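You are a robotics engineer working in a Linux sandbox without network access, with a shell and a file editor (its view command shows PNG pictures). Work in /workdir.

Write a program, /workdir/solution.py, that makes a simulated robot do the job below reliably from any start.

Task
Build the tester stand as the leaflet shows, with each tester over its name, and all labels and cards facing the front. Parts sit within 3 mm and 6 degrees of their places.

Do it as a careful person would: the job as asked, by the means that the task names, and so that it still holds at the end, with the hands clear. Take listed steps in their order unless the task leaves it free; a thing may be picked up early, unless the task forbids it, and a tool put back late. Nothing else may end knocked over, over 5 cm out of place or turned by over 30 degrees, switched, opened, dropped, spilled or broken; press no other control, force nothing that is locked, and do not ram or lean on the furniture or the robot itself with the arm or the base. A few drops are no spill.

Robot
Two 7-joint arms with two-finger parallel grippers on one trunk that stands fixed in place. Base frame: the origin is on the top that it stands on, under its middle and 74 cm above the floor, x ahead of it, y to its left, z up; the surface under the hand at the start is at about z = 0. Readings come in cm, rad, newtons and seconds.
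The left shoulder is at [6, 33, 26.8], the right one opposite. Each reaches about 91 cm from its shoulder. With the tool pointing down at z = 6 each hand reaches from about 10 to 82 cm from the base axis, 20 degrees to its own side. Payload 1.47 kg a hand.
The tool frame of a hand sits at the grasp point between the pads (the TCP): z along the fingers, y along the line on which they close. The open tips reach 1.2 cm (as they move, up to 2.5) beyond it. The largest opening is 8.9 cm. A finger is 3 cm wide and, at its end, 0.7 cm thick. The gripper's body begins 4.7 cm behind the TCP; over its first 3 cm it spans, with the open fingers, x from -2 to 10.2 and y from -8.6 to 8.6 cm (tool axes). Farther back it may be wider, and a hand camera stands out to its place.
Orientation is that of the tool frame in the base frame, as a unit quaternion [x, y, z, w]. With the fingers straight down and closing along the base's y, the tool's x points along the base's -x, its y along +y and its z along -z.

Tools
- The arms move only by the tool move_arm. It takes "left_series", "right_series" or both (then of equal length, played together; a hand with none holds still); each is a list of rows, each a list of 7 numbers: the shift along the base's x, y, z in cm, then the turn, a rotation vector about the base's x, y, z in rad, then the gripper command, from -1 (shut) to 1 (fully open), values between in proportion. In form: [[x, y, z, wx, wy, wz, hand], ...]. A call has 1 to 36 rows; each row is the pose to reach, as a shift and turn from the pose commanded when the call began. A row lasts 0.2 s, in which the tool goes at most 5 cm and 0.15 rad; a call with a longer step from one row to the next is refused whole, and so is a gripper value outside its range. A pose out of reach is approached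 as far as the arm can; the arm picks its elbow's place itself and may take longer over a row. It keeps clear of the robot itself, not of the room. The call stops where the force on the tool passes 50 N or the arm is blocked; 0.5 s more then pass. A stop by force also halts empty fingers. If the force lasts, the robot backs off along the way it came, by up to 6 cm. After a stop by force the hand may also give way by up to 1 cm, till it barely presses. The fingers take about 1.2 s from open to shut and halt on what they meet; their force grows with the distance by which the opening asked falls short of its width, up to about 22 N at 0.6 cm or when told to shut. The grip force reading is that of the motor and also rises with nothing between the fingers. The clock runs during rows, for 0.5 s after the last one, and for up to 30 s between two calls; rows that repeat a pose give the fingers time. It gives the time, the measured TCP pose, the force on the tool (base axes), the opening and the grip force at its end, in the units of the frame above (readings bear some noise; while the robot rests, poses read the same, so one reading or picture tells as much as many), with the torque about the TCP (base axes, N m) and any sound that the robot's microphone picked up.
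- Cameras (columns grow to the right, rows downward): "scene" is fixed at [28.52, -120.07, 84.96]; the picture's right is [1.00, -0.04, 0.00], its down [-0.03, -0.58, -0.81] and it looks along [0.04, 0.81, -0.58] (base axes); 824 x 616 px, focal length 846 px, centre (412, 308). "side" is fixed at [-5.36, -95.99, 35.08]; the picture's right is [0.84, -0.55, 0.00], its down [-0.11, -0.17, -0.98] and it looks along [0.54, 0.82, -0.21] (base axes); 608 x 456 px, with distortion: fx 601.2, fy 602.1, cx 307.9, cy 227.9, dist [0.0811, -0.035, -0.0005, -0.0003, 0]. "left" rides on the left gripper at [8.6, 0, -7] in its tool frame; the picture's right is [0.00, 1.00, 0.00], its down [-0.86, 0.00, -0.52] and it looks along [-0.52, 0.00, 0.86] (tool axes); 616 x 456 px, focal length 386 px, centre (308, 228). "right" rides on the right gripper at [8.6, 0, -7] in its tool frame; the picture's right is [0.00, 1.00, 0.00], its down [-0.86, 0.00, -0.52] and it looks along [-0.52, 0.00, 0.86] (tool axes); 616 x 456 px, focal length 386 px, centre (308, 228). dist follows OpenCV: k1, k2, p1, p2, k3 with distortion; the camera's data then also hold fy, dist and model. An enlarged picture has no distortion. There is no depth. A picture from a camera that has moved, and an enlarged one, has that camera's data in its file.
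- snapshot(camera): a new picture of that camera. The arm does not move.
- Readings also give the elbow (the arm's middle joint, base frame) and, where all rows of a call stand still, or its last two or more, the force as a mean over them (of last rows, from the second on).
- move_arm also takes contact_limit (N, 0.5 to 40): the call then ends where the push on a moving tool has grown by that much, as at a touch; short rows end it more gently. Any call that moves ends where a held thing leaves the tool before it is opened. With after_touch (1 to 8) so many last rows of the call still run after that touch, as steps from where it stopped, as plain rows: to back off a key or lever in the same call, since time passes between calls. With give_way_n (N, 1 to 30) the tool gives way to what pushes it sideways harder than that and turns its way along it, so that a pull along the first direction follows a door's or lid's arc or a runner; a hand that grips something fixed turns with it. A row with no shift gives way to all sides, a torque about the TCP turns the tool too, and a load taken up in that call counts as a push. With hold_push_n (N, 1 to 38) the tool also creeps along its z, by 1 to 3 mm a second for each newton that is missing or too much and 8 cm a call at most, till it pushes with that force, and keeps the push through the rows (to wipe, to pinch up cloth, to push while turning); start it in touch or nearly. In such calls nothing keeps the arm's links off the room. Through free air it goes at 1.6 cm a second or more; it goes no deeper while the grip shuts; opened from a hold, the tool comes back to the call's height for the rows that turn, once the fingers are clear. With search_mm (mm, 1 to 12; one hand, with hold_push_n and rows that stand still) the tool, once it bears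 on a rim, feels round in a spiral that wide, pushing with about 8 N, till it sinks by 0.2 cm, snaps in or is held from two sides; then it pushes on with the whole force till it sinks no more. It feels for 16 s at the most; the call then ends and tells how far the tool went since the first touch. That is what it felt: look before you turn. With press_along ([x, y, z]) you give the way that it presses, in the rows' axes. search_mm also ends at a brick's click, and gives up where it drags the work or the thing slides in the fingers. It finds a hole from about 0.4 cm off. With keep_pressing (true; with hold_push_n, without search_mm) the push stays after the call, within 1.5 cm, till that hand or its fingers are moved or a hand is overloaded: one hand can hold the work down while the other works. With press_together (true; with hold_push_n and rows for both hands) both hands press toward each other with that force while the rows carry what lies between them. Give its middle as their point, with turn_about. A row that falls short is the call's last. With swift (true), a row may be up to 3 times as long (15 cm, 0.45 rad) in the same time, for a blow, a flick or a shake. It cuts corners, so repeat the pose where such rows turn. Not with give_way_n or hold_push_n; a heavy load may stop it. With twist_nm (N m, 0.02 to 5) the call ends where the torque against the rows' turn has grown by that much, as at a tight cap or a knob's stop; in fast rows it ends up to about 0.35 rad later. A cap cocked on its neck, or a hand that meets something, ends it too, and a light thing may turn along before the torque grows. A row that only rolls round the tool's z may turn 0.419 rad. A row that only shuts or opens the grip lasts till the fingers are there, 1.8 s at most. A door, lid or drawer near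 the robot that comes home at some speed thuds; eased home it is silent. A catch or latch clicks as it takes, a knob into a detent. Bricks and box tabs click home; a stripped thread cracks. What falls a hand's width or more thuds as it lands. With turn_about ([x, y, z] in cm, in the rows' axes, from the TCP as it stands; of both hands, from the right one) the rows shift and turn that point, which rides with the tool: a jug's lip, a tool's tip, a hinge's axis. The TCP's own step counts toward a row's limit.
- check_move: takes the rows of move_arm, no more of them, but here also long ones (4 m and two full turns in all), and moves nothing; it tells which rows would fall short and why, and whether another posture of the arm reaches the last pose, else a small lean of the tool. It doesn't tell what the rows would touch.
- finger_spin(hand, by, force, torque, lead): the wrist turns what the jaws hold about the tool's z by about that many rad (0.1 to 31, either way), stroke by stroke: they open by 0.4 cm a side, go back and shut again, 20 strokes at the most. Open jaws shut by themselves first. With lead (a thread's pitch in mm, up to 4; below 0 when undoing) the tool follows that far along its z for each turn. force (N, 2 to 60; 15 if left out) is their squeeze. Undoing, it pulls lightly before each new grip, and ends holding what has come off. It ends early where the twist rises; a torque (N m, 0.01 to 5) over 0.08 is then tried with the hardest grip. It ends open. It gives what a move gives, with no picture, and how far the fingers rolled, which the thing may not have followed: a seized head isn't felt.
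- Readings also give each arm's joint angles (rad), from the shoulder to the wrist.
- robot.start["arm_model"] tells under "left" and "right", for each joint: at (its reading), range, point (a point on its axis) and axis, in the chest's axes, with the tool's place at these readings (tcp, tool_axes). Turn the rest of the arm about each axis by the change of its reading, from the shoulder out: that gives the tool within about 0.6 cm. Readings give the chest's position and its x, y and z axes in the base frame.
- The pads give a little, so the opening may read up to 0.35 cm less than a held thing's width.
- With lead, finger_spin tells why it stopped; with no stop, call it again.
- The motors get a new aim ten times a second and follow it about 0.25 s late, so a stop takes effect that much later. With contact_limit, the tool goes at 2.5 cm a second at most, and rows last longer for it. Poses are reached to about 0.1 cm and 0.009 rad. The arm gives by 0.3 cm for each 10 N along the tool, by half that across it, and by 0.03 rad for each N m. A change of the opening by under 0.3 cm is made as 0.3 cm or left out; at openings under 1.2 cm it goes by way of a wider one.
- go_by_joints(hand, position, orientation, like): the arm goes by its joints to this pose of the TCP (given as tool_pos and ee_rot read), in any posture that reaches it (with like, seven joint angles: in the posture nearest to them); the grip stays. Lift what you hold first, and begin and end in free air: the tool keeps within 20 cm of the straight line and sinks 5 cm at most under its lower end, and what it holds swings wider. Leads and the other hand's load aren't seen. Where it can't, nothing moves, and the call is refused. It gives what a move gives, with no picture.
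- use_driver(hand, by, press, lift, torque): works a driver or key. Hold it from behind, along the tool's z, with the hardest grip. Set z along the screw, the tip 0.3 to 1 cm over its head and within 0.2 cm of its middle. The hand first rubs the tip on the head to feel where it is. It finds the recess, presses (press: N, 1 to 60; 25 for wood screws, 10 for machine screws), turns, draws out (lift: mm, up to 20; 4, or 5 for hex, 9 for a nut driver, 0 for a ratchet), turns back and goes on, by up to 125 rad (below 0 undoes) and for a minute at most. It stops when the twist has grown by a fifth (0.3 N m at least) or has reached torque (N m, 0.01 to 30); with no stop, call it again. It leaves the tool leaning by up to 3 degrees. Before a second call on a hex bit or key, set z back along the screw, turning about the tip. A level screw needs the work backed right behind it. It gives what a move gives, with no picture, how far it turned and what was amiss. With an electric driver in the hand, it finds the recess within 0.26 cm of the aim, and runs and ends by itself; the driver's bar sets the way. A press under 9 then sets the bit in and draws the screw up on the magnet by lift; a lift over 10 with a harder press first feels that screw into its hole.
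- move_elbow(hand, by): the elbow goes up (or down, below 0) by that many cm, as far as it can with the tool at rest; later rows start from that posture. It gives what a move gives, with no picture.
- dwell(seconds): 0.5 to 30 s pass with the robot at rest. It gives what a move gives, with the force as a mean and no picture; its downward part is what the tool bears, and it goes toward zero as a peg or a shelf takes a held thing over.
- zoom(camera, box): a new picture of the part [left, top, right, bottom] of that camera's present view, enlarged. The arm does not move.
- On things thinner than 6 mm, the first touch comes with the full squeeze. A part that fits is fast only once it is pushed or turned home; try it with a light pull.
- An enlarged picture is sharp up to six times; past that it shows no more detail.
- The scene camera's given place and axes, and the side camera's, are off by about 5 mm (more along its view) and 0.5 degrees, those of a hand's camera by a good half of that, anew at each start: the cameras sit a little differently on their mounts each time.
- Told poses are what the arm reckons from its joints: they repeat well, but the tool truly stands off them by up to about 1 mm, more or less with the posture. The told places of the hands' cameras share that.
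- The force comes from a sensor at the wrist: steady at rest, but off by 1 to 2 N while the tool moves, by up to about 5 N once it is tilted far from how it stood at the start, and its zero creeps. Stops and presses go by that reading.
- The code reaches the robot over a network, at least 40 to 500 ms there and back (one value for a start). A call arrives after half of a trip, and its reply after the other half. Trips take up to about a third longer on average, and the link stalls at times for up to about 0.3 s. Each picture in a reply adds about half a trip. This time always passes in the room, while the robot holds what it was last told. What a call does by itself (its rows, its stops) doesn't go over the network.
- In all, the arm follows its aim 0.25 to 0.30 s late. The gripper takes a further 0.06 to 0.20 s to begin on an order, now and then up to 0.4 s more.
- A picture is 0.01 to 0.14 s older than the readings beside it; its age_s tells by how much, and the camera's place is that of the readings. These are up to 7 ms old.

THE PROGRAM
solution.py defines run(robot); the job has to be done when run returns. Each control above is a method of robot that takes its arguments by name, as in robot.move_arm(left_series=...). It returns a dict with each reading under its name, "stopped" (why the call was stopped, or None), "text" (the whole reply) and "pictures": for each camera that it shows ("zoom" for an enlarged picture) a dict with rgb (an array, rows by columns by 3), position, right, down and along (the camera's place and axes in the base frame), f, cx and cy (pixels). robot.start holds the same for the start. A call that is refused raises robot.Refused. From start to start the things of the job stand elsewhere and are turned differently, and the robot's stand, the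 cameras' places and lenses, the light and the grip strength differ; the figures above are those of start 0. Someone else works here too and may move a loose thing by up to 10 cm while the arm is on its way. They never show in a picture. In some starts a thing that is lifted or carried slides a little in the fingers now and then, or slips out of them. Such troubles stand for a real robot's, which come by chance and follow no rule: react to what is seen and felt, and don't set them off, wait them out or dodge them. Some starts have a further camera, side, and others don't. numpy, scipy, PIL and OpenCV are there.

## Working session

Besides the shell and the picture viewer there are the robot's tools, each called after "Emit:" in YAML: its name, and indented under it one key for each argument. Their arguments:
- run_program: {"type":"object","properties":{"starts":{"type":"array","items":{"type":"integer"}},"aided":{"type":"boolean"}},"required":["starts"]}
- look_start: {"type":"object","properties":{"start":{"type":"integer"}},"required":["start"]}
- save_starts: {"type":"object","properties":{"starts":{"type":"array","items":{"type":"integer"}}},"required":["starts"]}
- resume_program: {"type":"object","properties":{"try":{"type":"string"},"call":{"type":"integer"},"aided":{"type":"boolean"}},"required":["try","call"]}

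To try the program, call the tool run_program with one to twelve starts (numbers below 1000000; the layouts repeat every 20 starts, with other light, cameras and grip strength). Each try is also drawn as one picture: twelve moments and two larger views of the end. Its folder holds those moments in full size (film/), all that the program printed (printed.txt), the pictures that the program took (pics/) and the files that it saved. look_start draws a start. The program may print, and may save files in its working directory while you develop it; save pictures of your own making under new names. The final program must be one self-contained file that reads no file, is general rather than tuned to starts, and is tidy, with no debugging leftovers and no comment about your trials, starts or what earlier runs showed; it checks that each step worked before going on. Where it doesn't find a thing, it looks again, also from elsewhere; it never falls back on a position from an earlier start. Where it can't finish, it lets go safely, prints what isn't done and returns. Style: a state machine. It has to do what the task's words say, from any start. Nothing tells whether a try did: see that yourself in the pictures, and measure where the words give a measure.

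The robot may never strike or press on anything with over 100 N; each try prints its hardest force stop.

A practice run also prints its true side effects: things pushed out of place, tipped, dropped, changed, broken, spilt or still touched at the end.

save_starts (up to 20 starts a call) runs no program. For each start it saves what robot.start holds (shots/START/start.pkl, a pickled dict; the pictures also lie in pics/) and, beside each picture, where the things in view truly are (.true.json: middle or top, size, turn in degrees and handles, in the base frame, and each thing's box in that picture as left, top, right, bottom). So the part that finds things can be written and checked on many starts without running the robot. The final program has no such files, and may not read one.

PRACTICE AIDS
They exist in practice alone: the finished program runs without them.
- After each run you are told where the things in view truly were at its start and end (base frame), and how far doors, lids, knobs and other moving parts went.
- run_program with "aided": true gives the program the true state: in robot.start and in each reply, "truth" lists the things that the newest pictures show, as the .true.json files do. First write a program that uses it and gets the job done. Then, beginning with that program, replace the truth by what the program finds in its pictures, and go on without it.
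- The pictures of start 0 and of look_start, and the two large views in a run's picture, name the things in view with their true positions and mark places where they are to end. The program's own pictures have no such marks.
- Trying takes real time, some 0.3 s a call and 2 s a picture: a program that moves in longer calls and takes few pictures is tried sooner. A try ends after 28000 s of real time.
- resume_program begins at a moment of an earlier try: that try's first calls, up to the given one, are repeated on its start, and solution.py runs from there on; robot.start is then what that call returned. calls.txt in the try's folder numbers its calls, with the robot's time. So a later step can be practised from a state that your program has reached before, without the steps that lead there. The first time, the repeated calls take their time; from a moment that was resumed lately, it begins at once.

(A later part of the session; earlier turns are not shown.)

Emit:
run_program:
  starts: [0,3,7,10,14,19]
  aided: true

```text
start 0: the program ran to its end; ended at 1243 s after 823 calls; force stops 0; side effects: none; picture: runs/044_start0/film.png
truly, at the start (base frame, cm): tester stand middle [27.4, -1.3, 1.2], turned -88.0 degrees; plinth middle [25.0, -17.7, 2.2], turned -179.0 degrees; night lotion tester middle [36.3, -28.3, 5.9], turned -90.0 degrees; hand lotion tester middle [26.7, -28.3, 5.4], turned -90.0 degrees; foot talc tester middle [36.3, -19.0, 4.8], turned -90.0 degrees; grooved post middle [31.0, 35.4, 5.8], turned -93.0 degrees; grooved post middle [30.3, 22.4, 5.8], turned -93.0 degrees; header card middle [37.3, 28.5, 9.3], turned -93.0 degrees; price ticket middle [25.4, 29.2, 2.7], turned -93.0 degrees; tester board middle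 [31.5, -23.5, 0.3], turned -90.0 degrees; tester stand leaflet middle [60.8, -35.9, 13.3], turned -92.0 degrees; baby t-shirt middle [54.1, 3.0, 3.8], its own corners (two of the hem, then the upper outer ends) [[49.3, -0.6, 0.6], [52.6, 0.8, 0.6], [62.3, -2.1, 1.1], [50.5, 12.2, 0.5]], the middle of its top edge [62.2, 7.5, 1.1], 24% lying open; card board middle [31.2, 28.9, 1.9], turned -93.0 degrees; linen basket middle [53.5, 4.0, 3.5], turned -90.0 degrees
truly, at the end (base frame, cm): tester stand middle [27.4, -1.3, 1.2], turned -88.0 degrees; plinth middle [27.3, -1.3, 3.2], turned -88.0 degrees; night lotion tester middle [27.3, -1.3, 8.6], turned -86.0 degrees; hand lotion tester middle [27.0, 5.8, 5.7], turned -87.0 degrees; foot talc tester middle [27.5, -8.6, 5.1], turned -88.0 degrees; grooved post middle [31.2, 7.9, 5.4], turned -88.0 degrees; grooved post middle [32.0, -10.3, 5.4], turned -88.0 degrees; header card middle [31.6, -1.2, 10.9], turned -88.0 degrees; price ticket middle [23.0, -1.5, 3.1], turned -87.0 degrees; pump head middle [31.0, -72.0, 18.9], turned -90.0 degrees; screw collar middle [31.0, -70.0, 13.5], turned -90.0 degrees; lotion pump middle [31.0, -70.0, 12.0], turned -90.0 degrees; bulk lotion bottle middle [31.0, -70.0, 6.9], turned -90.0 degrees; tester stand leaflet middle [60.8, -35.9, 13.3], turned -92.0 degrees; card board middle [31.2, 28.9, 1.9], turned -93.0 degrees
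The night lotion is not where it was.
The hand lotion is not where it was.
The tester stand is built.

start 3: the program ran to its end; ended at 1478 s after 929 calls; force stops 0; side effects: none; picture: runs/044_start3/film.png
truly, at the start (base frame, cm): tester stand middle [25.7, 0.7, 1.2], turned -93.0 degrees; plinth middle [22.9, -18.3, 2.2], turned -95.0 degrees; night lotion tester middle [31.7, -26.7, 5.9], turned -90.0 degrees; hand lotion tester middle [22.1, -26.8, 5.4], turned -90.0 degrees; foot talc tester middle [33.7, -15.7, 4.8], turned 146.0 degrees; grooved post middle [26.1, 35.0, 5.8], turned -96.0 degrees; grooved post middle [24.6, 22.1, 5.8], turned -96.0 degrees; header card middle [32.0, 27.8, 9.3], turned -96.0 degrees; price ticket middle [20.1, 29.1, 2.7], turned -96.0 degrees; tester stand leaflet middle [53.0, -38.6, 13.3], turned -99.0 degrees; baby t-shirt middle [49.1, 3.0, 3.8], its own corners (two of the hem, then the upper outer ends) [[44.3, -0.6, 0.6], [47.6, 0.8, 0.6], [57.3, -2.1, 1.1], [45.5, 12.2, 0.5]], the middle of its top edge [57.2, 7.5, 1.1], 24% lying open; tester board middle [26.9, -21.9, 0.3], turned -90.0 degrees; linen basket middle [48.5, 4.0, 3.5], turned -90.0 degrees; card board middle [25.8, 28.5, 1.9], turned -96.0 degrees
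truly, at the end (base frame, cm): tester stand middle [31.6, 1.9, 1.2], turned -97.0 degrees; plinth middle [31.4, 1.9, 3.2], turned 83.0 degrees; night lotion tester middle [31.5, 2.0, 8.6], turned -97.0 degrees; hand lotion tester middle [32.3, 9.1, 5.7], turned -97.0 degrees; foot talc tester middle [30.6, -5.2, 5.1], turned -97.0 degrees; grooved post middle [36.8, 10.5, 5.4], turned -96.0 degrees; grooved post middle [34.7, -7.6, 5.4], turned -97.0 degrees; header card middle [35.8, 1.5, 10.9], turned -97.0 degrees; price ticket middle [27.3, 2.4, 3.1], turned -97.0 degrees; pump head middle [26.0, -72.0, 18.9], turned -90.0 degrees; screw collar middle [26.0, -70.0, 13.5], turned -90.0 degrees; lotion pump middle [26.0, -70.0, 12.0], turned -90.0 degrees; tester stand leaflet middle [53.0, -38.6, 13.3], turned -99.0 degrees; bulk lotion bottle middle [26.0, -70.0, 6.9], turned -90.0 degrees; card board middle [25.8, 28.5, 1.9], turned -96.0 degrees
Trouble: the stand has moved.
The hand lotion is not where it was.
The tester stand is built.

start 7: the program ran to its end; ended at 1425 s after 851 calls; force stops 0; side effects: none; picture: runs/044_start7/film.png
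truly, at the start (base frame, cm): tester stand middle [26.1, 2.7, 1.2], turned -79.0 degrees; plinth middle [17.6, -17.7, 2.2], turned -178.0 degrees; night lotion tester middle [27.8, -29.3, 5.9], turned -2.0 degrees; hand lotion tester middle [19.4, -26.6, 5.4], turned -98.0 degrees; foot talc tester middle [30.3, -18.7, 4.8], turned -98.0 degrees; grooved post middle [26.0, 33.0, 5.8], turned -90.0 degrees; grooved post middle [26.0, 20.0, 5.8], turned -90.0 degrees; header card middle [32.7, 26.5, 9.3], turned -90.0 degrees; price ticket middle [20.7, 26.5, 2.7], turned -90.0 degrees; baby t-shirt middle [49.1, 3.0, 3.8], its own corners (two of the hem, then the upper outer ends) [[44.3, -0.6, 0.6], [47.6, 0.8, 0.6], [57.3, -2.1, 1.1], [45.5, 12.2, 0.5]], the middle of its top edge [57.2, 7.5, 1.1], 24% lying open; card board middle [26.5, 26.5, 1.9], turned -90.0 degrees; linen basket middle [48.5, 4.0, 3.5], turned -90.0 degrees; tester board middle [24.9, -22.5, 0.3], turned -98.0 degrees; tester stand leaflet middle [54.2, -37.7, 13.3], turned -79.0 degrees
truly, at the end (base frame, cm): tester stand middle [26.1, 2.7, 1.2], turned -79.0 degrees; plinth middle [25.9, 2.7, 3.2], turned -80.0 degrees; night lotion tester middle [26.0, 2.6, 8.6], turned -79.0 degrees; hand lotion tester middle [24.6, 9.7, 5.7], turned -80.0 degrees; foot talc tester middle [27.3, -4.5, 5.1], turned -80.0 degrees; grooved post middle [28.6, 12.4, 5.4], turned -79.0 degrees; grooved post middle [31.9, -5.7, 5.4], turned -79.0 degrees; header card middle [30.3, 3.3, 10.9], turned -80.0 degrees; price ticket middle [21.8, 1.8, 3.1], turned -79.0 degrees; pump head middle [26.0, -72.0, 18.9], turned -90.0 degrees; screw collar middle [26.0, -70.0, 13.5], turned -90.0 degrees; lotion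 pump middle [26.0, -70.0, 12.0], turned -90.0 degrees; tester stand leaflet middle [54.2, -37.7, 13.3], turned -79.0 degrees; bulk lotion bottle middle [26.0, -70.0, 6.9], turned -90.0 degrees; card board middle [26.5, 26.5, 1.9], turned -90.0 degrees
Trouble: the stand has moved.
Trouble: the stand has moved.
Trouble: the stand has moved.
The tester stand is built.

start 10: the program ran to its end; ended at 1471 s after 953 calls; force stops 0; side effects: none; picture: runs/044_start10/film.png
truly, at the start (base frame, cm): tester stand middle [27.1, -8.1, 1.2], turned -93.0 degrees; plinth middle [23.2, -30.4, 2.2], turned -179.0 degrees; night lotion tester middle [35.6, -38.9, 5.9], turned -166.0 degrees; hand lotion tester middle [26.7, -38.3, 5.4], turned -90.0 degrees; foot talc tester middle [34.3, -28.3, 4.8], turned -7.0 degrees; grooved post middle [30.4, 26.2, 5.8], turned -89.0 degrees; grooved post middle [30.7, 13.2, 5.8], turned -89.0 degrees; header card middle [37.2, 19.8, 9.3], turned -89.0 degrees; price ticket middle [25.2, 19.5, 2.7], turned -89.0 degrees; baby t-shirt middle [54.1, -7.0, 3.8], its own corners (two of the hem, then the upper outer ends) [[49.3, -10.6, 0.6], [52.6, -9.2, 0.6], [62.3, -12.1, 1.1], [50.5, 2.2, 0.5]], the middle of its top edge [62.2, -2.5, 1.1], 24% lying open; linen basket middle [53.5, -6.0, 3.5], turned -90.0 degrees; tester board middle [31.5, -33.5, 0.3], turned -90.0 degrees; card board middle [31.0, 19.7, 1.9], turned -89.0 degrees; tester stand leaflet middle [58.1, -44.8, 13.3], turned -86.0 degrees
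truly, at the end (base frame, cm): tester stand middle [27.1, -8.1, 1.2], turned -93.0 degrees; plinth middle [26.9, -8.1, 3.2], turned -93.0 degrees; night lotion tester middle [26.9, -8.1, 8.6], turned -93.0 degrees; hand lotion tester middle [27.4, -0.9, 5.7], turned -91.0 degrees; foot talc tester middle [26.5, -15.3, 5.1], turned -93.0 degrees; grooved post middle [31.8, 0.8, 5.4], turned -92.0 degrees; grooved post middle [30.7, -17.5, 5.4], turned -94.0 degrees; header card middle [31.3, -8.5, 10.9], turned -93.0 degrees; price ticket middle [22.7, -7.9, 3.1], turned -93.0 degrees; pump head middle [31.0, -82.0, 18.9], turned -90.0 degrees; tester stand leaflet middle [58.1, -44.8, 13.3], turned -86.0 degrees; screw collar middle [31.0, -80.0, 13.5], turned -90.0 degrees; lotion pump middle [31.0, -80.0, 12.0], turned -90.0 degrees; tester board middle [31.5, -33.5, 0.3], turned -90.0 degrees
The night lotion is not where it was.
Trouble: the right arm can't bring the foot talc down to its seat.
Trouble: the right arm can't bring the foot talc down to its seat.
Trouble: the right arm can't bring the foot talc down to its seat.
Trouble: the right arm can't bring the foot talc down to its seat.
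The tester stand is built.

start 14: the program ran to its end; ended at 1927 s after 864 calls; force stops 6, the hardest at 70 N; side effects: none; picture: runs/044_start14/film.png
truly, at the start (base frame, cm): tester stand middle [24.0, 0.1, 1.2], turned -100.0 degrees; plinth middle [18.6, -18.5, 2.2], turned -124.0 degrees; night lotion tester middle [31.5, -28.2, 5.9], turned -79.0 degrees; hand lotion tester middle [25.6, -31.2, 5.4], turned -136.0 degrees; foot talc tester middle [29.8, -19.1, 4.8], turned -79.0 degrees; grooved post middle [26.1, 32.7, 5.8], turned -96.0 degrees; grooved post middle [24.9, 19.7, 5.8], turned -96.0 degrees; header card middle [32.1, 25.5, 9.3], turned -96.0 degrees; price ticket middle [20.2, 26.7, 2.7], turned -96.0 degrees; baby t-shirt middle [49.1, 3.0, 3.8], its own corners (two of the hem, then the upper outer ends) [[44.3, -0.6, 0.6], [47.6, 0.8, 0.6], [57.3, -2.1, 1.1], [45.5, 12.2, 0.5]], the middle of its top edge [57.2, 7.5, 1.1], 24% lying open; linen basket middle [48.5, 4.0, 3.5], turned -90.0 degrees; card board middle [26.0, 26.1, 1.9], turned -96.0 degrees; tester stand leaflet middle [51.7, -35.8, 13.3], turned -80.0 degrees; tester board middle [25.9, -24.4, 0.3], turned -79.0 degrees
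truly, at the end (base frame, cm): tester stand middle [22.9, 23.0, 1.2], turned -69.0 degrees; plinth middle [22.6, 23.0, 3.2], turned 111.0 degrees; night lotion tester middle [22.2, 17.4, 3.7], turned -87.0 degrees; hand lotion tester middle [25.6, -31.2, 5.4], turned -136.0 degrees; foot talc tester middle [29.8, -19.1, 4.8], turned -79.0 degrees; grooved post middle [23.5, 33.1, 5.4], turned -69.0 degrees; grooved post middle [30.1, 16.1, 5.4], turned -69.0 degrees; header card middle [26.8, 24.5, 10.9], turned -69.0 degrees; price ticket middle [19.8, 49.2, 2.7], turned -95.0 degrees; pump head middle [26.0, -72.0, 18.9], turned -90.0 degrees; screw collar middle [26.0, -70.0, 13.5], turned -90.0 degrees; lotion pump middle [26.0, -70.0, 12.0], turned -90.0 degrees; tester stand leaflet middle [51.7, -35.8, 13.3], turned -80.0 degrees; card board middle [25.6, 48.8, 1.9], turned -95.0 degrees; bulk lotion bottle middle [26.0, -70.0, 6.9], turned -90.0 degrees
Trouble: the stand has moved.
The plinth is not where it was.
Trouble: the left hand was stopped on its way: stopped in row 8 (left hand): the force on the tool passed its limit at 70 N (the readings are from after the stop); the commanded pose is now the measured one.
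Trouble: the left hand was stopped on its way: stopped in row 5 (left hand): the force on the tool passed its limit at 69 N (the readings are from after the stop); the commanded pose is now the measured one.
Trouble: the left hand was stopped on its way: stopped in row 14 (left hand): the force on the tool passed its limit at 63 N (the readings are from after the stop); the commanded pose is now the measured one.
Trouble: the left hand was stopped on its way: stopped in row 15 (left hand): the force on the tool passed its limit at 63 N (the readings are from after the stop); the commanded pose is now the measured one.
Trouble: the right hand was stopped on its way: stopped in row 7 (right hand): the force on the tool passed its limit at 59 N (the readings are from after the stop); the commanded pose is now the measured one.
The right post is not seen in its place.
The left post is not seen in its place.
The header card is not seen in its place.
The plinth is not seen in its place.
Trouble: the right post is not to be seen.
Trouble: the left hand was stopped on its way: stopped in row 22 (left hand): the force on the tool passed its limit at 61 N (the readings are from after the stop); the commanded pose is now the measured one.
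The night lotion is not where it was.
Trouble: no hand can take the right post.
Trouble: no hand can take the right post.
Trouble: no hand can take the right post.
Trouble: no hand can take the right post.
Trouble: no hand can take the right post.
Trouble: no hand can take the right post.
Trouble: no hand can take the right post.
Not done: right post, left post, header card, plinth, night lotion, foot talc, hand lotion, price ticket.

start 19: the program ran to its end; ended at 1597 s after 1045 calls; force stops 0; side effects: none; picture: runs/044_start19/film.png
truly, at the start (base frame, cm): tester stand middle [28.3, 0.4, 1.2], turned -86.0 degrees; plinth middle [18.0, -16.9, 2.2], turned -155.0 degrees; night lotion tester middle [29.7, -27.8, 5.9], turned -88.0 degrees; hand lotion tester middle [19.2, -29.4, 5.4], turned 152.0 degrees; foot talc tester middle [29.3, -18.5, 4.8], turned -88.0 degrees; grooved post middle [26.0, 33.0, 5.8], turned -90.0 degrees; grooved post middle [26.0, 20.0, 5.8], turned -90.0 degrees; header card middle [32.7, 26.5, 9.3], turned -90.0 degrees; price ticket middle [20.7, 26.5, 2.7], turned -90.0 degrees; baby t-shirt middle [49.1, 2.9, 3.8], its own corners (two of the hem, then the upper outer ends) [[44.3, -0.6, 0.6], [47.6, 0.8, 0.6], [57.3, -2.1, 1.1], [45.5, 12.2, 0.5]], the middle of its top edge [57.2, 7.4, 1.1], 24% lying open; linen basket middle [48.5, 4.0, 3.5], turned -90.0 degrees; tester stand leaflet middle [50.6, -36.5, 13.3], turned -85.0 degrees; tester board middle [24.7, -23.1, 0.3], turned -88.0 degrees; card board middle [26.5, 26.5, 1.9], turned -90.0 degrees
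truly, at the end (base frame, cm): tester stand middle [28.3, 0.4, 1.2], turned -86.0 degrees; plinth middle [28.1, 0.4, 3.2], turned -87.0 degrees; night lotion tester middle [28.1, 0.3, 8.6], turned -86.0 degrees; hand lotion tester middle [27.6, 7.6, 5.7], turned -85.0 degrees; foot talc tester middle [28.5, -6.8, 5.1], turned -88.0 degrees; grooved post middle [31.8, 9.8, 5.4], turned -85.0 degrees; grooved post middle [33.1, -8.4, 5.4], turned -87.0 degrees; header card middle [32.4, 0.6, 10.9], turned -86.0 degrees; price ticket middle [23.9, 0.1, 3.1], turned -86.0 degrees; pump head middle [26.0, -72.0, 18.9], turned -90.0 degrees; screw collar middle [26.0, -70.0, 13.5], turned -90.0 degrees; lotion pump middle [26.0, -70.0, 12.0], turned -90.0 degrees; tester stand leaflet middle [50.6, -36.5, 13.3], turned -85.0 degrees; bulk lotion bottle middle [26.0, -70.0, 6.9], turned -90.0 degrees; card board middle [26.5, 26.5, 1.9], turned -90.0 degrees
Trouble: the stand has moved.
Trouble: the stand has moved.
The hand lotion is not where it was.
Trouble: the stand has moved.
The tester stand is built.
```

```bash
cd /workdir && ls && ls runs | tail -15 && wc -l src/* && cat src/k_job.py
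```

```text
dev
old
pics
runs
shots
solution.py
src
start0
v
043_start155
043_start156
043_start157
043_start161
043_start162
043_start163
043_start164
043_start167
043_start170
044_start0
044_start10
044_start14
044_start19
044_start3
044_start7
   104 src/a_geometry.py
   285 src/b_shapes.py
   206 src/d_fit.py
   416 src/e_parts.py
   194 src/f_robot.py
   202 src/g_find.py
   410 src/h_plan.py
   103 src/i_move.py
   331 src/j_eyes.py
   342 src/k_job.py
  2593 total


# ---------------------------------------------------------------- the job

ROUNDS_PER_PART, RECOVERIES, REPEATS = 16, 24, 6
PLACE_TOLERANCE, TURN_TOLERANCE = 0.3, 6.0
SLACK = 0.05
TOUCH = 4.0
HEAVIEST_PART = 2.5


class Job:
    """The state machine: each state is a method that returns the next one."""

    def __init__(self, robot):
        self.rig, self.kit = Rig(robot), Kit()
        self.planner = Planner(self.rig, self.kit)
        self.mover = Mover(self.rig, self.planner)
        self.eyes = Eyes(self.rig, self.kit, self.mover)
        self.part = self.plan = self.load = None
        self.surveyed, self.front_known, self.tare = False, False, 0.0
        self.rounds = collections.Counter()

    def run(self):
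        state = self.survey
        while state:
            try:
                state = state()
            except (Trouble, self.rig.robot.Refused) as trouble:
                print(f"Trouble: {trouble}.")
                hopeful = self.spend_round(str(trouble), REPEATS) and self.spend_round("troubles", RECOVERIES)
                state = self.recover if hopeful else self.finish

    @property
    def side(self):
        return self.plan.side

    def spend_round(self, what, limit):
        self.rounds[what] += 1
        return self.rounds[what] <= limit

    def survey(self):
        """Calibrates both cameras on the stand and finds the boards and parts."""
        kit, eyes = self.kit, self.eyes
        for side, board in zip(SIDES, (kit.card_board, kit.tester_board)):
            self.mover.park(other(side))
            for _ in range(3):
                eyes.find(kit.stand, [side])
                if eyes.calibrate(side):
                    break
            else:
                raise Trouble("the stand can't be measured")
            views = eyes.hunt(board, kit.likely_place(board), [side])
            for part in kit.parts:
                if kit.home(part) is board:
                    eyes.search(part, views, board.middle())
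        for part in kit.parts:
            if not part.known:
                eyes.find(part)
        self.surveyed = True
        return self.choose

    def choose(self):
        """Takes up the first step of the leaflet that is not done."""
        self.part = next((part for part in self.kit.parts if not part.seated), None)
        if self.part is None:
            return self.review
        return self.locate if self.spend_round(self.part, ROUNDS_PER_PART) else self.finish

    def locate(self):
        part = self.part
        if not self.kit.stand.known:
            self.eyes.find(self.kit.stand)
        self.eyes.find(part)
        if part.fallen:
            self.eyes.inspect(part)
        self.front_known = not part.label or self.eyes.read_label(part)
        if self.front_known and self.in_place(part, 3) and self.seat([part], self.eyes.front_pictures([part])):
            return self.choose
        return self.make_plan

    def in_place(self, part, leeway=1):
        distance, angle = min(apart(part.T, self.kit.seat_line(part, seat)) for seat in self.kit.seats(part))
        return distance < leeway * PLACE_TOLERANCE and angle < leeway * TURN_TOLERANCE

    def seat(self, parts, views):
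        """Notes which of the parts the pictures show in place. Returns whether all are."""
        seen = self.eyes.measure_seated(parts, views)
        for part in parts:
            part.on_stand = inverse(self.kit.stand.T) @ part.T if part in seen and self.in_place(part) else None
            if not part.seated:
                print(f"The {part.name} is not seen in its place.")
        return all(part.seated for part in parts)

    def make_plan(self):
        """Chooses the next move; a part whose front can't be told where it is is first set down elsewhere."""
        for side in SIDES:
            self.mover.park(side)
        plans = self.planner.plans(self.part, self.rounds["relays", self.part])
        plan = next(filter(self.planner.workable, (plan for plan in plans if self.front_known or not plan.final)), None)
        if plan is None:
            self.eyes.find_scenery()
            raise Trouble(f"no hand can take the {self.part.name}")
        self.plan, self.part, plan.part.T = plan, plan.part, plan.start
        return self.approach

    def hover(self):
        return self.planner.hover(self.part, self.part.T, self.plan.grasp)

    def approach(self):
        """Brings the open hand over the part and makes sure that nothing there was moved meanwhile."""
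        part, side, eyes = self.part, self.side, self.eyes
        self.rig.grip(side, self.plan.grasp.approach_opening)
        if not self.mover.go(side, self.hover(), roll=self.plan.roll):
            raise Trouble(f"the way to the {part.name} is barred")
        if not eyes.track(side, part):
            print(f"The {part.name} is not where it was.")
            eyes.hunt(part, part.middle())
            return self.choose
        views = [self.rig.snapshot(side)]
        strays = [thing for thing in self.kit.things(part) if eyes.has_strayed(thing, views)
                  and thing not in (self.kit.card_board, self.kit.tester_board)]
        if strays and self.spend_round(("strays", part), 1):
            eyes.take_stock(nearer_first(strays[0].middle()), strays[0].middle())
            return self.choose
        return self.drag if isinstance(self.plan.grasp, Touch) else self.take

    def drag(self):
        rig, part, side, plan = self.rig, self.part, self.side, self.plan
        self.mover.nudge(side, self.hover())
        touch = part.T @ plan.grasp.tool
        if rig.feel(side, raised(touch, 0.8), 0.5, TOUCH) or not rig.feel(side, raised(touch, -0.8), 0.1, TOUCH - 1):
            raise Trouble(f"the fingers missed the {part.name}")
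        here, move = rig.tool(side), plan.goal @ inverse(plan.start)
        rig.rub(side, move @ here)
        part.T, part.views = rig.tool(side) @ inverse(here) @ part.T, []
        self.rise(side)
        return self.choose

    def take(self):
        rig, part, grasp, side = self.rig, self.part, self.plan.grasp, self.side
        self.mover.nudge(side, self.hover())
        target = part.T @ grasp.entry
        touched = rig.feel(side, target, 0.5, TOUCH + 1)
        if touched and rig.tool(side)[2, 3] > target[2, 3] + 0.4:
            raise Trouble(f"the fingers met something at the {part.name}")
        if not self.eyes.track(side, part, DOUBTFUL) or apart(target, part.T @ grasp.entry)[0] > 0.6:
            raise Trouble(f"the {part.name} is not between the fingers")
        target = part.T @ grasp.entry
        target[2, 3] = rig.tool(side)[2, 3] + (0.25 if touched else max(-0.1, target[2, 3] - rig.tool(side)[2, 3]))
        if apart(rig.tool(side), target)[0] > 0.08:
            self.mover.nudge(side, target)
        self.tare = rig.weight(side)
        rig.grip(side, 0.0)
        if not self.grips():
            raise Trouble(f"the grip on the {part.name} missed")
        held = inverse(rig.tool(side)) @ part.T @ grasp.entry @ inverse(grasp.tool)
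        self.load = Load(part, grasp, held, held, part.T)
        self.mover.working, part.views = side, []
        return self.lift

    def lift(self):
        rig, side = self.rig, self.side
        stopped = rig.feel(side, raised(rig.tool(side), self.planner.lift_height(self.part, self.part.T)), 0.5, 12)
        if stopped:
            raise Trouble(f"lifting the {self.part.name} ended early: {stopped}")
        if rig.weight(side) - self.tare > HEAVIEST_PART:
            rig.feel(side, self.load.origin @ inverse(self.load.held), 0.2, TOUCH)
            self.let_go()
            raise Trouble(f"the {self.part.name} was caught on something")
        if not self.holds():
            raise Trouble(f"the {self.part.name} did not come up")
        return self.carry

    def grips(self):
        """Whether the shut fingers stand as far apart as the part is wide."""
        wanted = self.plan.grasp.width
        return max(wanted / 2, wanted - 0.6) < self.rig.width(self.side) < wanted + 0.3

    def holds(self):
        return self.grips() and self.eyes.check_load(self.side, self.load)

    def goal(self, height):
        """The tool pose that has the part that high over where it is to go."""
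        goal = self.kit.seat_line(self.part, self.plan.goal) if self.plan.final else self.plan.goal
        return raised(goal, height) @ inverse(self.load.held)

    def carry(self):
        if not self.kit.stand.known:
            self.eyes.find(self.kit.stand, [other(self.side)])
        if not self.mover.go(self.side, self.goal(CARRY_GAP + self.plan.final * self.part.depth), self.load):
            raise Trouble(f"the way with the {self.part.name} is barred")
        self.part.T = self.rig.tool(self.side) @ self.load.held
        return self.align if self.plan.final else self.set_down

    def miss(self):
        """How far the part's foot is from lying straight over its mouth."""
        wanted = self.kit.seat_line(self.part, self.plan.goal)
        foot = self.part.corners[::2]
        now = self.rig.tool(self.side) @ self.load.held
        return np.linalg.norm((carry(now, foot) - carry(wanted, foot))[:, :2], axis=1).max()

    def align(self):
        """Measures the part against its seat and corrects till it hangs straight over it."""
        part, side, azimuths = self.part, self.side, [45, 8]
        for round_ in range(5):
            if not (self.eyes.measure_load(side, self.load, azimuths) and self.grips()):
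                raise Trouble(f"the {part.name} is not in the hand")
            azimuths.reverse()
            if not self.mover.make_room(side, [Leg(self.rig.tool(side), self.goal(part.drop))]):
                raise Trouble(f"the {side} arm can't bring the {part.name} down to its seat")
            first_miss = self.miss()
            for _ in range(5 if round_ else 2):
                if round_ and self.miss() < SLACK:
                    break
                self.mover.nudge(side, self.goal(part.depth + HOVER_GAP))
            if round_ and first_miss < (2 + round_) * SLACK:
                return self.insert
        raise Trouble(f"the {part.name} does not come to rest over its seat")

    def insert(self):
        """Lowers the part, slowly through the mouth and onto the seat, till it bears."""
        rig, part, side = self.rig, self.part, self.side
        start = rig.tool(side)
        height = start[2, 3] - self.goal(0)[2, 3]
        end = part.drop or -0.3
        heights = [height]
        while heights[-1] > end:
            slow = heights[-1] > part.depth - 0.4 or heights[-1] < 0.8
            heights.append(max(end, heights[-1] - (0.1 if slow else 0.35)))
        rig.play(side, [raised(start, h - height) for h in heights[1:]], contact_limit=TOUCH)
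        left = rig.tool(side)[2, 3] - self.goal(0)[2, 3]
        if left < part.drop + 0.25:
            return self.release
        if not self.spend_round(part, ROUNDS_PER_PART):
            raise Trouble(f"the {part.name} does not go in")
        rig.feel(side, start, 0.4, 12)
        return self.align

    def set_down(self):
        rig, side = self.rig, self.side
        if not self.holds():
            raise Trouble(f"the {self.part.name} is not in the hand")
        self.rounds["relays", self.part] += 1
        self.mover.nudge(side, self.goal(CARRY_GAP))
        rig.feel(side, self.goal(0.6), 0.5, TOUCH)
        rig.feel(side, self.goal(-0.5), 0.1, TOUCH)
        self.let_go()
        self.mover.working = None
        return self.choose

    def let_go(self):
        rig, part, side, grasp = self.rig, self.part, self.side, self.load.grasp
        part.T = rig.tool(side) @ self.load.held
        rig.grip(side, grasp.release_opening)
        self.load = None
        self.rise(side)

    def rise(self, side):
        here = self.rig.tool(side)
        self.rig.feel(side, raised(here, self.hover()[2, 3] - here[2, 3]), 0.5, TOUCH + 2)

    def release(self):
        self.let_go()
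        return self.verify

    def verify(self):
        part = self.part
        part.T = self.kit.seat_line(part, self.plan.goal)
        sides = [self.side] + [other(self.side)] * self.eyes.watch_seat(other(self.side), part, 45)
        self.seat([part], [view for side in sides for view in self.eyes.seat_pictures(side, part)])
        self.mover.working = None
        return self.choose

    def review(self):
        """Looks the finished stand over from the front; what is amiss is taken up again."""
        kit = self.kit
        self.eyes.find(kit.stand)
        views = self.eyes.front_pictures(kit.parts)
        self.seat(kit.parts, views)
        for part, view in zip(itertools.cycle([kit.stand, *kit.parts]), views):
            if part in kit.parts and part.label and shows_print(view, part, kit.things(part)) is False:
                print(f"The {part.name} does not face the front.")
                part.on_stand = None
        done = all(part.seated for part in kit.parts)
        return self.finish if done or not self.spend_round("review", 2) else self.choose

    def recover(self):
        """Goes on with a part that is still held, or else gets the hands clear and looks anew."""
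        if self.plan:
            self.planner.note_failure(self.plan)
        if self.load and self.holds():
            self.withdraw(self.side)
            self.load.setbacks += 1
            if self.load.setbacks <= 3:
                return self.carry
            self.put_back()
        lost, self.load, self.mover.working = self.load, None, None
        for side in SIDES:
            if self.rig.opening[side] == 0:
                self.rig.grip(side, self.plan.grasp.release_opening)
            self.withdraw(side)
        if lost:
            return self.assess
        return self.choose if self.surveyed else self.survey

    def assess(self):
        """Finds a part that fell, and checks the seated ones, which it may have hit."""
        self.part.known, place = False, self.rig.tool(self.side)[:3, 3]
        self.eyes.find_scenery()
        self.eyes.hunt(self.part, place)
        seated = [part for part in self.kit.parts if part.seated]
        if seated:
            self.seat(seated, self.eyes.front_pictures(seated))
        return self.choose

    def withdraw(self, side):
        here = self.rig.tool(side)
        if here[2, 3] < 22:
            self.rig.feel(side, raised(here, 22 - here[2, 3]), 0.5, 12)

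    def put_back(self):
        """Returns a held part to where it was taken from or, failing that, lowers it where it is."""
        with contextlib.suppress(Trouble):
            self.mover.go(self.side, raised(self.load.origin, 4.5) @ inverse(self.load.held), self.load)
        here = self.rig.tool(self.side)
        self.rig.feel(self.side, raised(here, -(here @ self.load.held)[2, 3]), 0.3, TOUCH)
        self.let_go()

    def finish(self):
        self.mover.working = None
        with contextlib.suppress(Trouble, self.rig.robot.Refused):
            if self.load:
                self.put_back()
            for side in SIDES:
                self.mover.park(side)
        undone = [part.name for part in self.kit.parts if not part.seated]
        print("Not done: " + ", ".join(undone) + "." if undone else "The tester stand is built.")


def run(robot):
    Job(robot).run()
```

```bash
cd /workdir && cat runs/044_start14/sum.txt; cat dev/mv.py; cat dev/dbg.py; cat dev/lg.py
```

```text
#93 SHIFT stand for right post [0.4 3.5 0. ]
#127 Trouble: the stand has moved.
#333 SHIFT plinth for plinth [-2.1 -8.4  0. ]
#344 The plinth is not where it was.
#432 SHIFT stand for night lotion [ 3.3 -0.8  0. ]
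#459 Trouble: the left hand was stopped on its way: stopped in row 8 (left hand): the force on the tool passed its limit at 70 N (the r
#462 Trouble: the left hand was stopped on its way: stopped in row 5 (left hand): the force on the tool passed its limit at 69 N (the r
#466 Trouble: the left hand was stopped on its way: stopped in row 14 (left hand): the force on the tool passed its limit at 63 N (the 
#470 Trouble: the left hand was stopped on its way: stopped in row 15 (left hand): the force on the tool passed its limit at 63 N (the 
#512 Trouble: the right hand was stopped on its way: stopped in row 7 (right hand): the force on the tool passed its limit at 59 N (the
#588 The right post is not seen in its place.
#588 The left post is not seen in its place.
#588 The header card is not seen in its place.
#588 The plinth is not seen in its place.
#693 Trouble: the right post is not to be seen.
#727 Trouble: the left hand was stopped on its way: stopped in row 22 (left hand): the force on the tool passed its limit at 61 N (the 
#769 The night lotion is not where it was.
#834 Trouble: no hand can take the right post.
#839 Trouble: no hand can take the right post.
#844 Trouble: no hand can take the right post.
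#849 Trouble: no hand can take the right post.
#854 Trouble: no hand can take the right post.
#859 Trouble: no hand can take the right post.
#864 Trouble: no hand can take the right post.
#864 Not done: right post, left post, header card, plinth, night lotion, foot talc, hand lotion, price ticket.
# belief shifts: the program thinks a thing is up to 10 cm from where it is
import random
RNG=random.Random(); SUM=open('sum.txt','w'); DONE=set()
def note(*a): print('#%d'%PX.n,*a,file=SUM,flush=True); log('  ***',*a)
def displace(job,things):
    kit=job.kit; rest=kit.things(*things); old=[t.T for t in things]
    for _ in range(60):
        a=RNG.uniform(0,6.283); d=RNG.uniform(2,10); mid=things[0].middle()
        M=shift(d*np.cos(a),d*np.sin(a))@turned(np.eye(4),mid,RNG.uniform(-15,15))
        if 16<carry(M,mid)[0]<37 and all(clearance(carry(M@T,t.skin)+EZ*(.9*(len(things)==1 and t in kit.parts)+.05),rest)>0.03 for t,T in zip(things,old)):
            for t,T in zip(things,old): t.T=M@T; t.views=[]
            note('SHIFT',things[0].name,'for',job.part.name,(carry(M,mid)-mid).round(1)); return
_plan=Job.make_plan
def make_plan(s):
    kit,part=s.kit,s.part
    if part not in DONE and RNG.random()<P_SHIFT:
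        board=kit.home(part); on=[p for p in kit.parts if kit.home(p) is board and not p.seated]
        r=RNG.random()
        if r<P_STAND: displace(s,[kit.stand]+[p for p in kit.parts if p.seated])
        elif board is kit.card_board or r>.85: displace(s,[board]+on)
        else: displace(s,[RNG.choice([part,part]+on)])
    DONE.add(part)
    return _plan(s)
Job.make_plan=make_plan
_print=print
def print(*a,**k):
    if 'file' not in k: _print('#%d'%PX.n,*[str(x)[:130] for x in a],file=SUM,flush=True)
    _print(*a,**k)
import pickle, time, json
np.set_printoptions(precision=2,suppress=True,linewidth=170)
_LOG=open('log.txt','w')
_ARM=open('arm.txt','w')
def log(*a): print(*a,file=_LOG,flush=True)
def show(T): return '%s y%.1f t%.1f'%(np.round(T[:3,3],2),heading(T),tilt(T))
NAMES={'stand':'tester stand','night lotion':'night lotion tester','foot talc':'foot talc tester','hand lotion':'hand lotion tester','left post':'grooved post','right post':'grooved post'}
class Proxy:
    def __init__(s,r): s.r=r; s.start=r.start; s.Refused=r.Refused; s.n=0; s.truth={}; s.take(r.start); s.t=0
    def take(s,rep):
        new={}
        for t in rep.get('truth') or []: new.setdefault(t['name'],[]).append(t)
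        s.truth.update(new)
    def __getattr__(s,name):
        def call(**k):
            s.n+=1; rep=getattr(s.r,name)(**k); s.take(rep); s.t=rep.get('time_s',s.t)
            for p in (rep.get('pictures') or {}).values(): p['id']='%03d_%s'%(s.n,'zoom' if name=='zoom' else k.get('camera'))
            if name=='check_move' and 'fall short' in rep['text']: log('      #%d short'%s.n,rep['text'][:150])
            if name in('move_arm','go_by_joints','move_elbow'):
                h='left' if 'left_series' in k or k.get('hand')=='left' else 'right'
                print(s.n,name,h,rep[h+'_tool_pos'],'yaw %.0f'%hand_yaw(pose(turn=Rotation.from_quat(rep[h+'_ee_rot']).as_matrix())),'q',np.degrees(rep[h+'_joint angles']).round().astype(int),'elbow',rep[h+'_elbow'],'easy %.0f'%JOB.planner.easy_roll(h,pose(rep[h+'_tool_pos'],Rotation.from_quat(rep[h+'_ee_rot']).as_matrix())),file=_ARM,flush=True)
                if rep['stopped'] or 'contact_limit' in k or 'sound' in rep['text']:
                    log('      #%d %s %s'%(s.n,name,h),rep[h+'_tool_pos'],'F',rep[h+'_contact_force'],'w',rep[h+'_grip_width'],(rep['stopped'] or '')[:75],{a:b for a,b in rep.items() if 'sound' in a} or '')
            return rep
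        return call
def true_of(thing):
    c=PX.truth.get(NAMES.get(thing.name,thing.name))
    return min(c,key=lambda t:np.linalg.norm(np.array(t['centre'])-thing.middle())) if c else None
def versus(thing):
    t=true_of(thing)
    if not t: return ''
    o='err %s'%np.round(thing.middle()-t['centre'],2)
    if t.get('yaw') is not None: o+=' dyaw %.1f'%wrapped(heading(thing.T)-t['yaw'])
    return o+(' ttilt %s'%t['tilt'] if t.get('tilt') else '')
def draw(view,things,others=()):
    im=np.ascontiguousarray((255*(view.rgb[:,:,::-1]/255.)**.8).astype('u1'))
    for t in things:
        m=EdgeMatch(view,t,.15,list(things)+list(others))
        if not len(m.local): continue
        close=(m.belief*(np.abs(m.found)<np.maximum(.05*m.scale,1)[:,None])).max(1)
        for p,c in zip(m.pixels,close): cv2.circle(im,(int(p[0]*8),int(p[1]*8)),8,(0,255,0) if c>.4 else (0,0,255),-1,cv2.LINE_AA,3)
    return im[::-1,::-1].copy()
VIEWS=[]; REC=[]
_vinit=View.__init__
def _vi(s,picture,*a,**k):
    _vinit(s,picture,*a,**k); s.id=picture.get('id'); s.truth=dict(PX.truth)
    if s.id: VIEWS.append(s)
View.__init__=_vi
def record(tag,things,views):
    kit=JOB.kit
    REC.append(dict(tag=tag,n=PX.n,things=[t.name for t in things],poses={t.name:t.T.copy() for t in kit.things()+kit.known_scenery()+list(things)},
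        views=[dict(id=v.id,white=v.mount.white,mount=v.mount.T.copy(),error=v.error.T.copy(),side=v.side,hands=[(h.T,h.shape.boxes[0][0][1]*2,len(h.shape.boxes)) for h in v.limbs[:2]],arms=[a.balls for a in v.limbs[2:]],truth=v.truth) for v in views]))
    del VIEWS[:-26]
def wrap(name,things_of):
    f=getattr(Eyes,name)
    def g(s,*a,**k):
        first=PX.n; r=None
        try:
            r=f(s,*a,**k); return r
        finally:
            things=things_of(s,*a); views=a[1] if name=='measure_seated' else [v for v in VIEWS if int(v.id.split('_')[0])>first]
            record(name,things,views)
            for t in things: log('    #%d %s %s %s -> %s'%(PX.n,name,t.name,a[0] if isinstance(a[0],str) else '',r if name!='measure_seated' else t in (r or [])),show(t.T),versus(t),'sup',[round(float(support([v],t,s.kit.things(t))),2) for v in views] if len(views)<10 else round(support(views,t,s.kit.things(t)),2))
    setattr(Eyes,name,g)
wrap('track',lambda s,side,t,*a:[t]); wrap('calibrate',lambda s,side:[s.kit.stand])
wrap('measure_load',lambda s,side,load,*a:[load.part,s.kit.stand,*s.kit.mates(load.part)]); wrap('measure_seated',lambda s,parts,*a:[*parts,s.kit.stand])
wrap('inspect',lambda s,p:[p]); wrap('check_load',lambda s,side,load:[load.part])
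_strayed=Eyes.has_strayed
def _st(s,thing,views):
    r=_strayed(s,thing,views)
    if r: record('strayed',[thing],views); log('    #%d STRAYED'%PX.n,thing.name,versus(thing),[round(float(support([v],thing,s.kit.things(thing),.2)),2) for v in views])
    return r
Eyes.has_strayed=_st
_search=Eyes.search
def _se(s,thing,views,near):
    t0=time.process_time(); r=_search(s,thing,views,near); record('search',[thing],views); REC[-1]['near']=near; REC[-1]['ok']=r
    log('    #%d search %s -> %s'%(PX.n,thing.name,r),show(thing.T),versus(thing),'sup %.2f'%support(views,thing,s.kit.things(thing),least=.45),'cpu %.0f'%(time.process_time()-t0)); return r
Eyes.search=_se
_ink=ink
def ink(view,part,others):
    r=_ink(view,part,others); record('label',[part],[view]); log('    #%d ink'%PX.n,part.name,r and round(float(r),3)); return r
def wrap_state(name):
    f=getattr(Job,name)
    def g(s,*a):
        log('#%d t=%.0f rt=%.0f %s %s'%(PX.n,PX.t,time.time()-T0,name.upper(),s.part.name if s.part else ''))
        try: r=f(s,*a)
        except Exception as e: log('  TROUBLE',e); raise
        if name=='make_plan':
            p=s.plan; g=p.grasp.tool
            log('  plan',p.side,'cost %.1f w %.1f yaw %.0f>%.0f lean %.0f'%(p.cost,p.grasp.width,hand_yaw(s.part.T@g),hand_yaw(p.goal@g),np.degrees(np.arcsin(-g[2,0]))),'final' if p.final else 'relay '+show(p.goal))
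        if name=='take' and s.load: log('  width %.2f'%s.rig.width(s.side),'held-nominal',step_between(inverse(s.load.grasp.tool),s.load.held)*[1,1,1,57,57,57])

        if name=='align' and s.load: log('  miss %.3f'%s.miss(),'held-nominal',step_between(inverse(s.load.grasp.tool),s.load.held)*[1,1,1,57,57,57])
        if name=='insert' and s.load: log('  left %.2f'%(s.rig.tool(s.side)[2,3]-s.goal(0)[2,3]))
        if name=='verify': log('  on stand',step_between(s.part.seat,inverse(s.kit.stand.T)@s.part.T)*[1,1,1,57,57,57])
        if name=='survey': log('  mounts',[step_between(np.eye(4),s.rig.mount[h].T)*[1,1,1,57,57,57] for h in SIDES])
        return r
    setattr(Job,name,g)
for _n,_f in list(vars(Job).items()):
    if callable(_f) and _f.__code__.co_argcount==1 and _n not in('run','miss','let_go','holds','put_back','hover','grips'): wrap_state(_n)
def run(robot):
    global PX,JOB,T0
    T0=time.time(); PX=Proxy(robot); JOB=Job(PX)
    try: JOB.run()
    finally: pickle.dump(REC,open('rec.pkl','wb')); log('END cpu %.0f rss %.0f MB'%(time.process_time(),__import__('resource').getrusage(0).ru_maxrss/1e3))
"""lg.py run from to [pattern]: compact log between call numbers"""
import sys,re
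run,a,b=sys.argv[1],int(sys.argv[2]),int(sys.argv[3]); skip=sys.argv[4] if len(sys.argv)>4 else None
n=0; last=None; cnt=0
for l in open('/workdir/runs/'+run+'/log.txt'):
    m=re.match(r'\s*#(\d+)',l)
    if m: n=int(m.group(1))
    if not a<=n<=b or (skip and re.search(skip,l)): continue
    l=l.strip().replace('the force on the tool changed by as much as','touch').replace('stopped in ','')
    l=re.sub(r' +',' ',l)
    if ' short ' in l[:14]:
        cnt+=1
        if cnt>2: continue
        l=re.sub(r'(row \d+)(, \d+)+',r'\1..',l).replace('hand would fall short: ','')
    else:
        if cnt>2: print('   (%d shorts)'%cnt)
        cnt=0
    print(l[:165])
```

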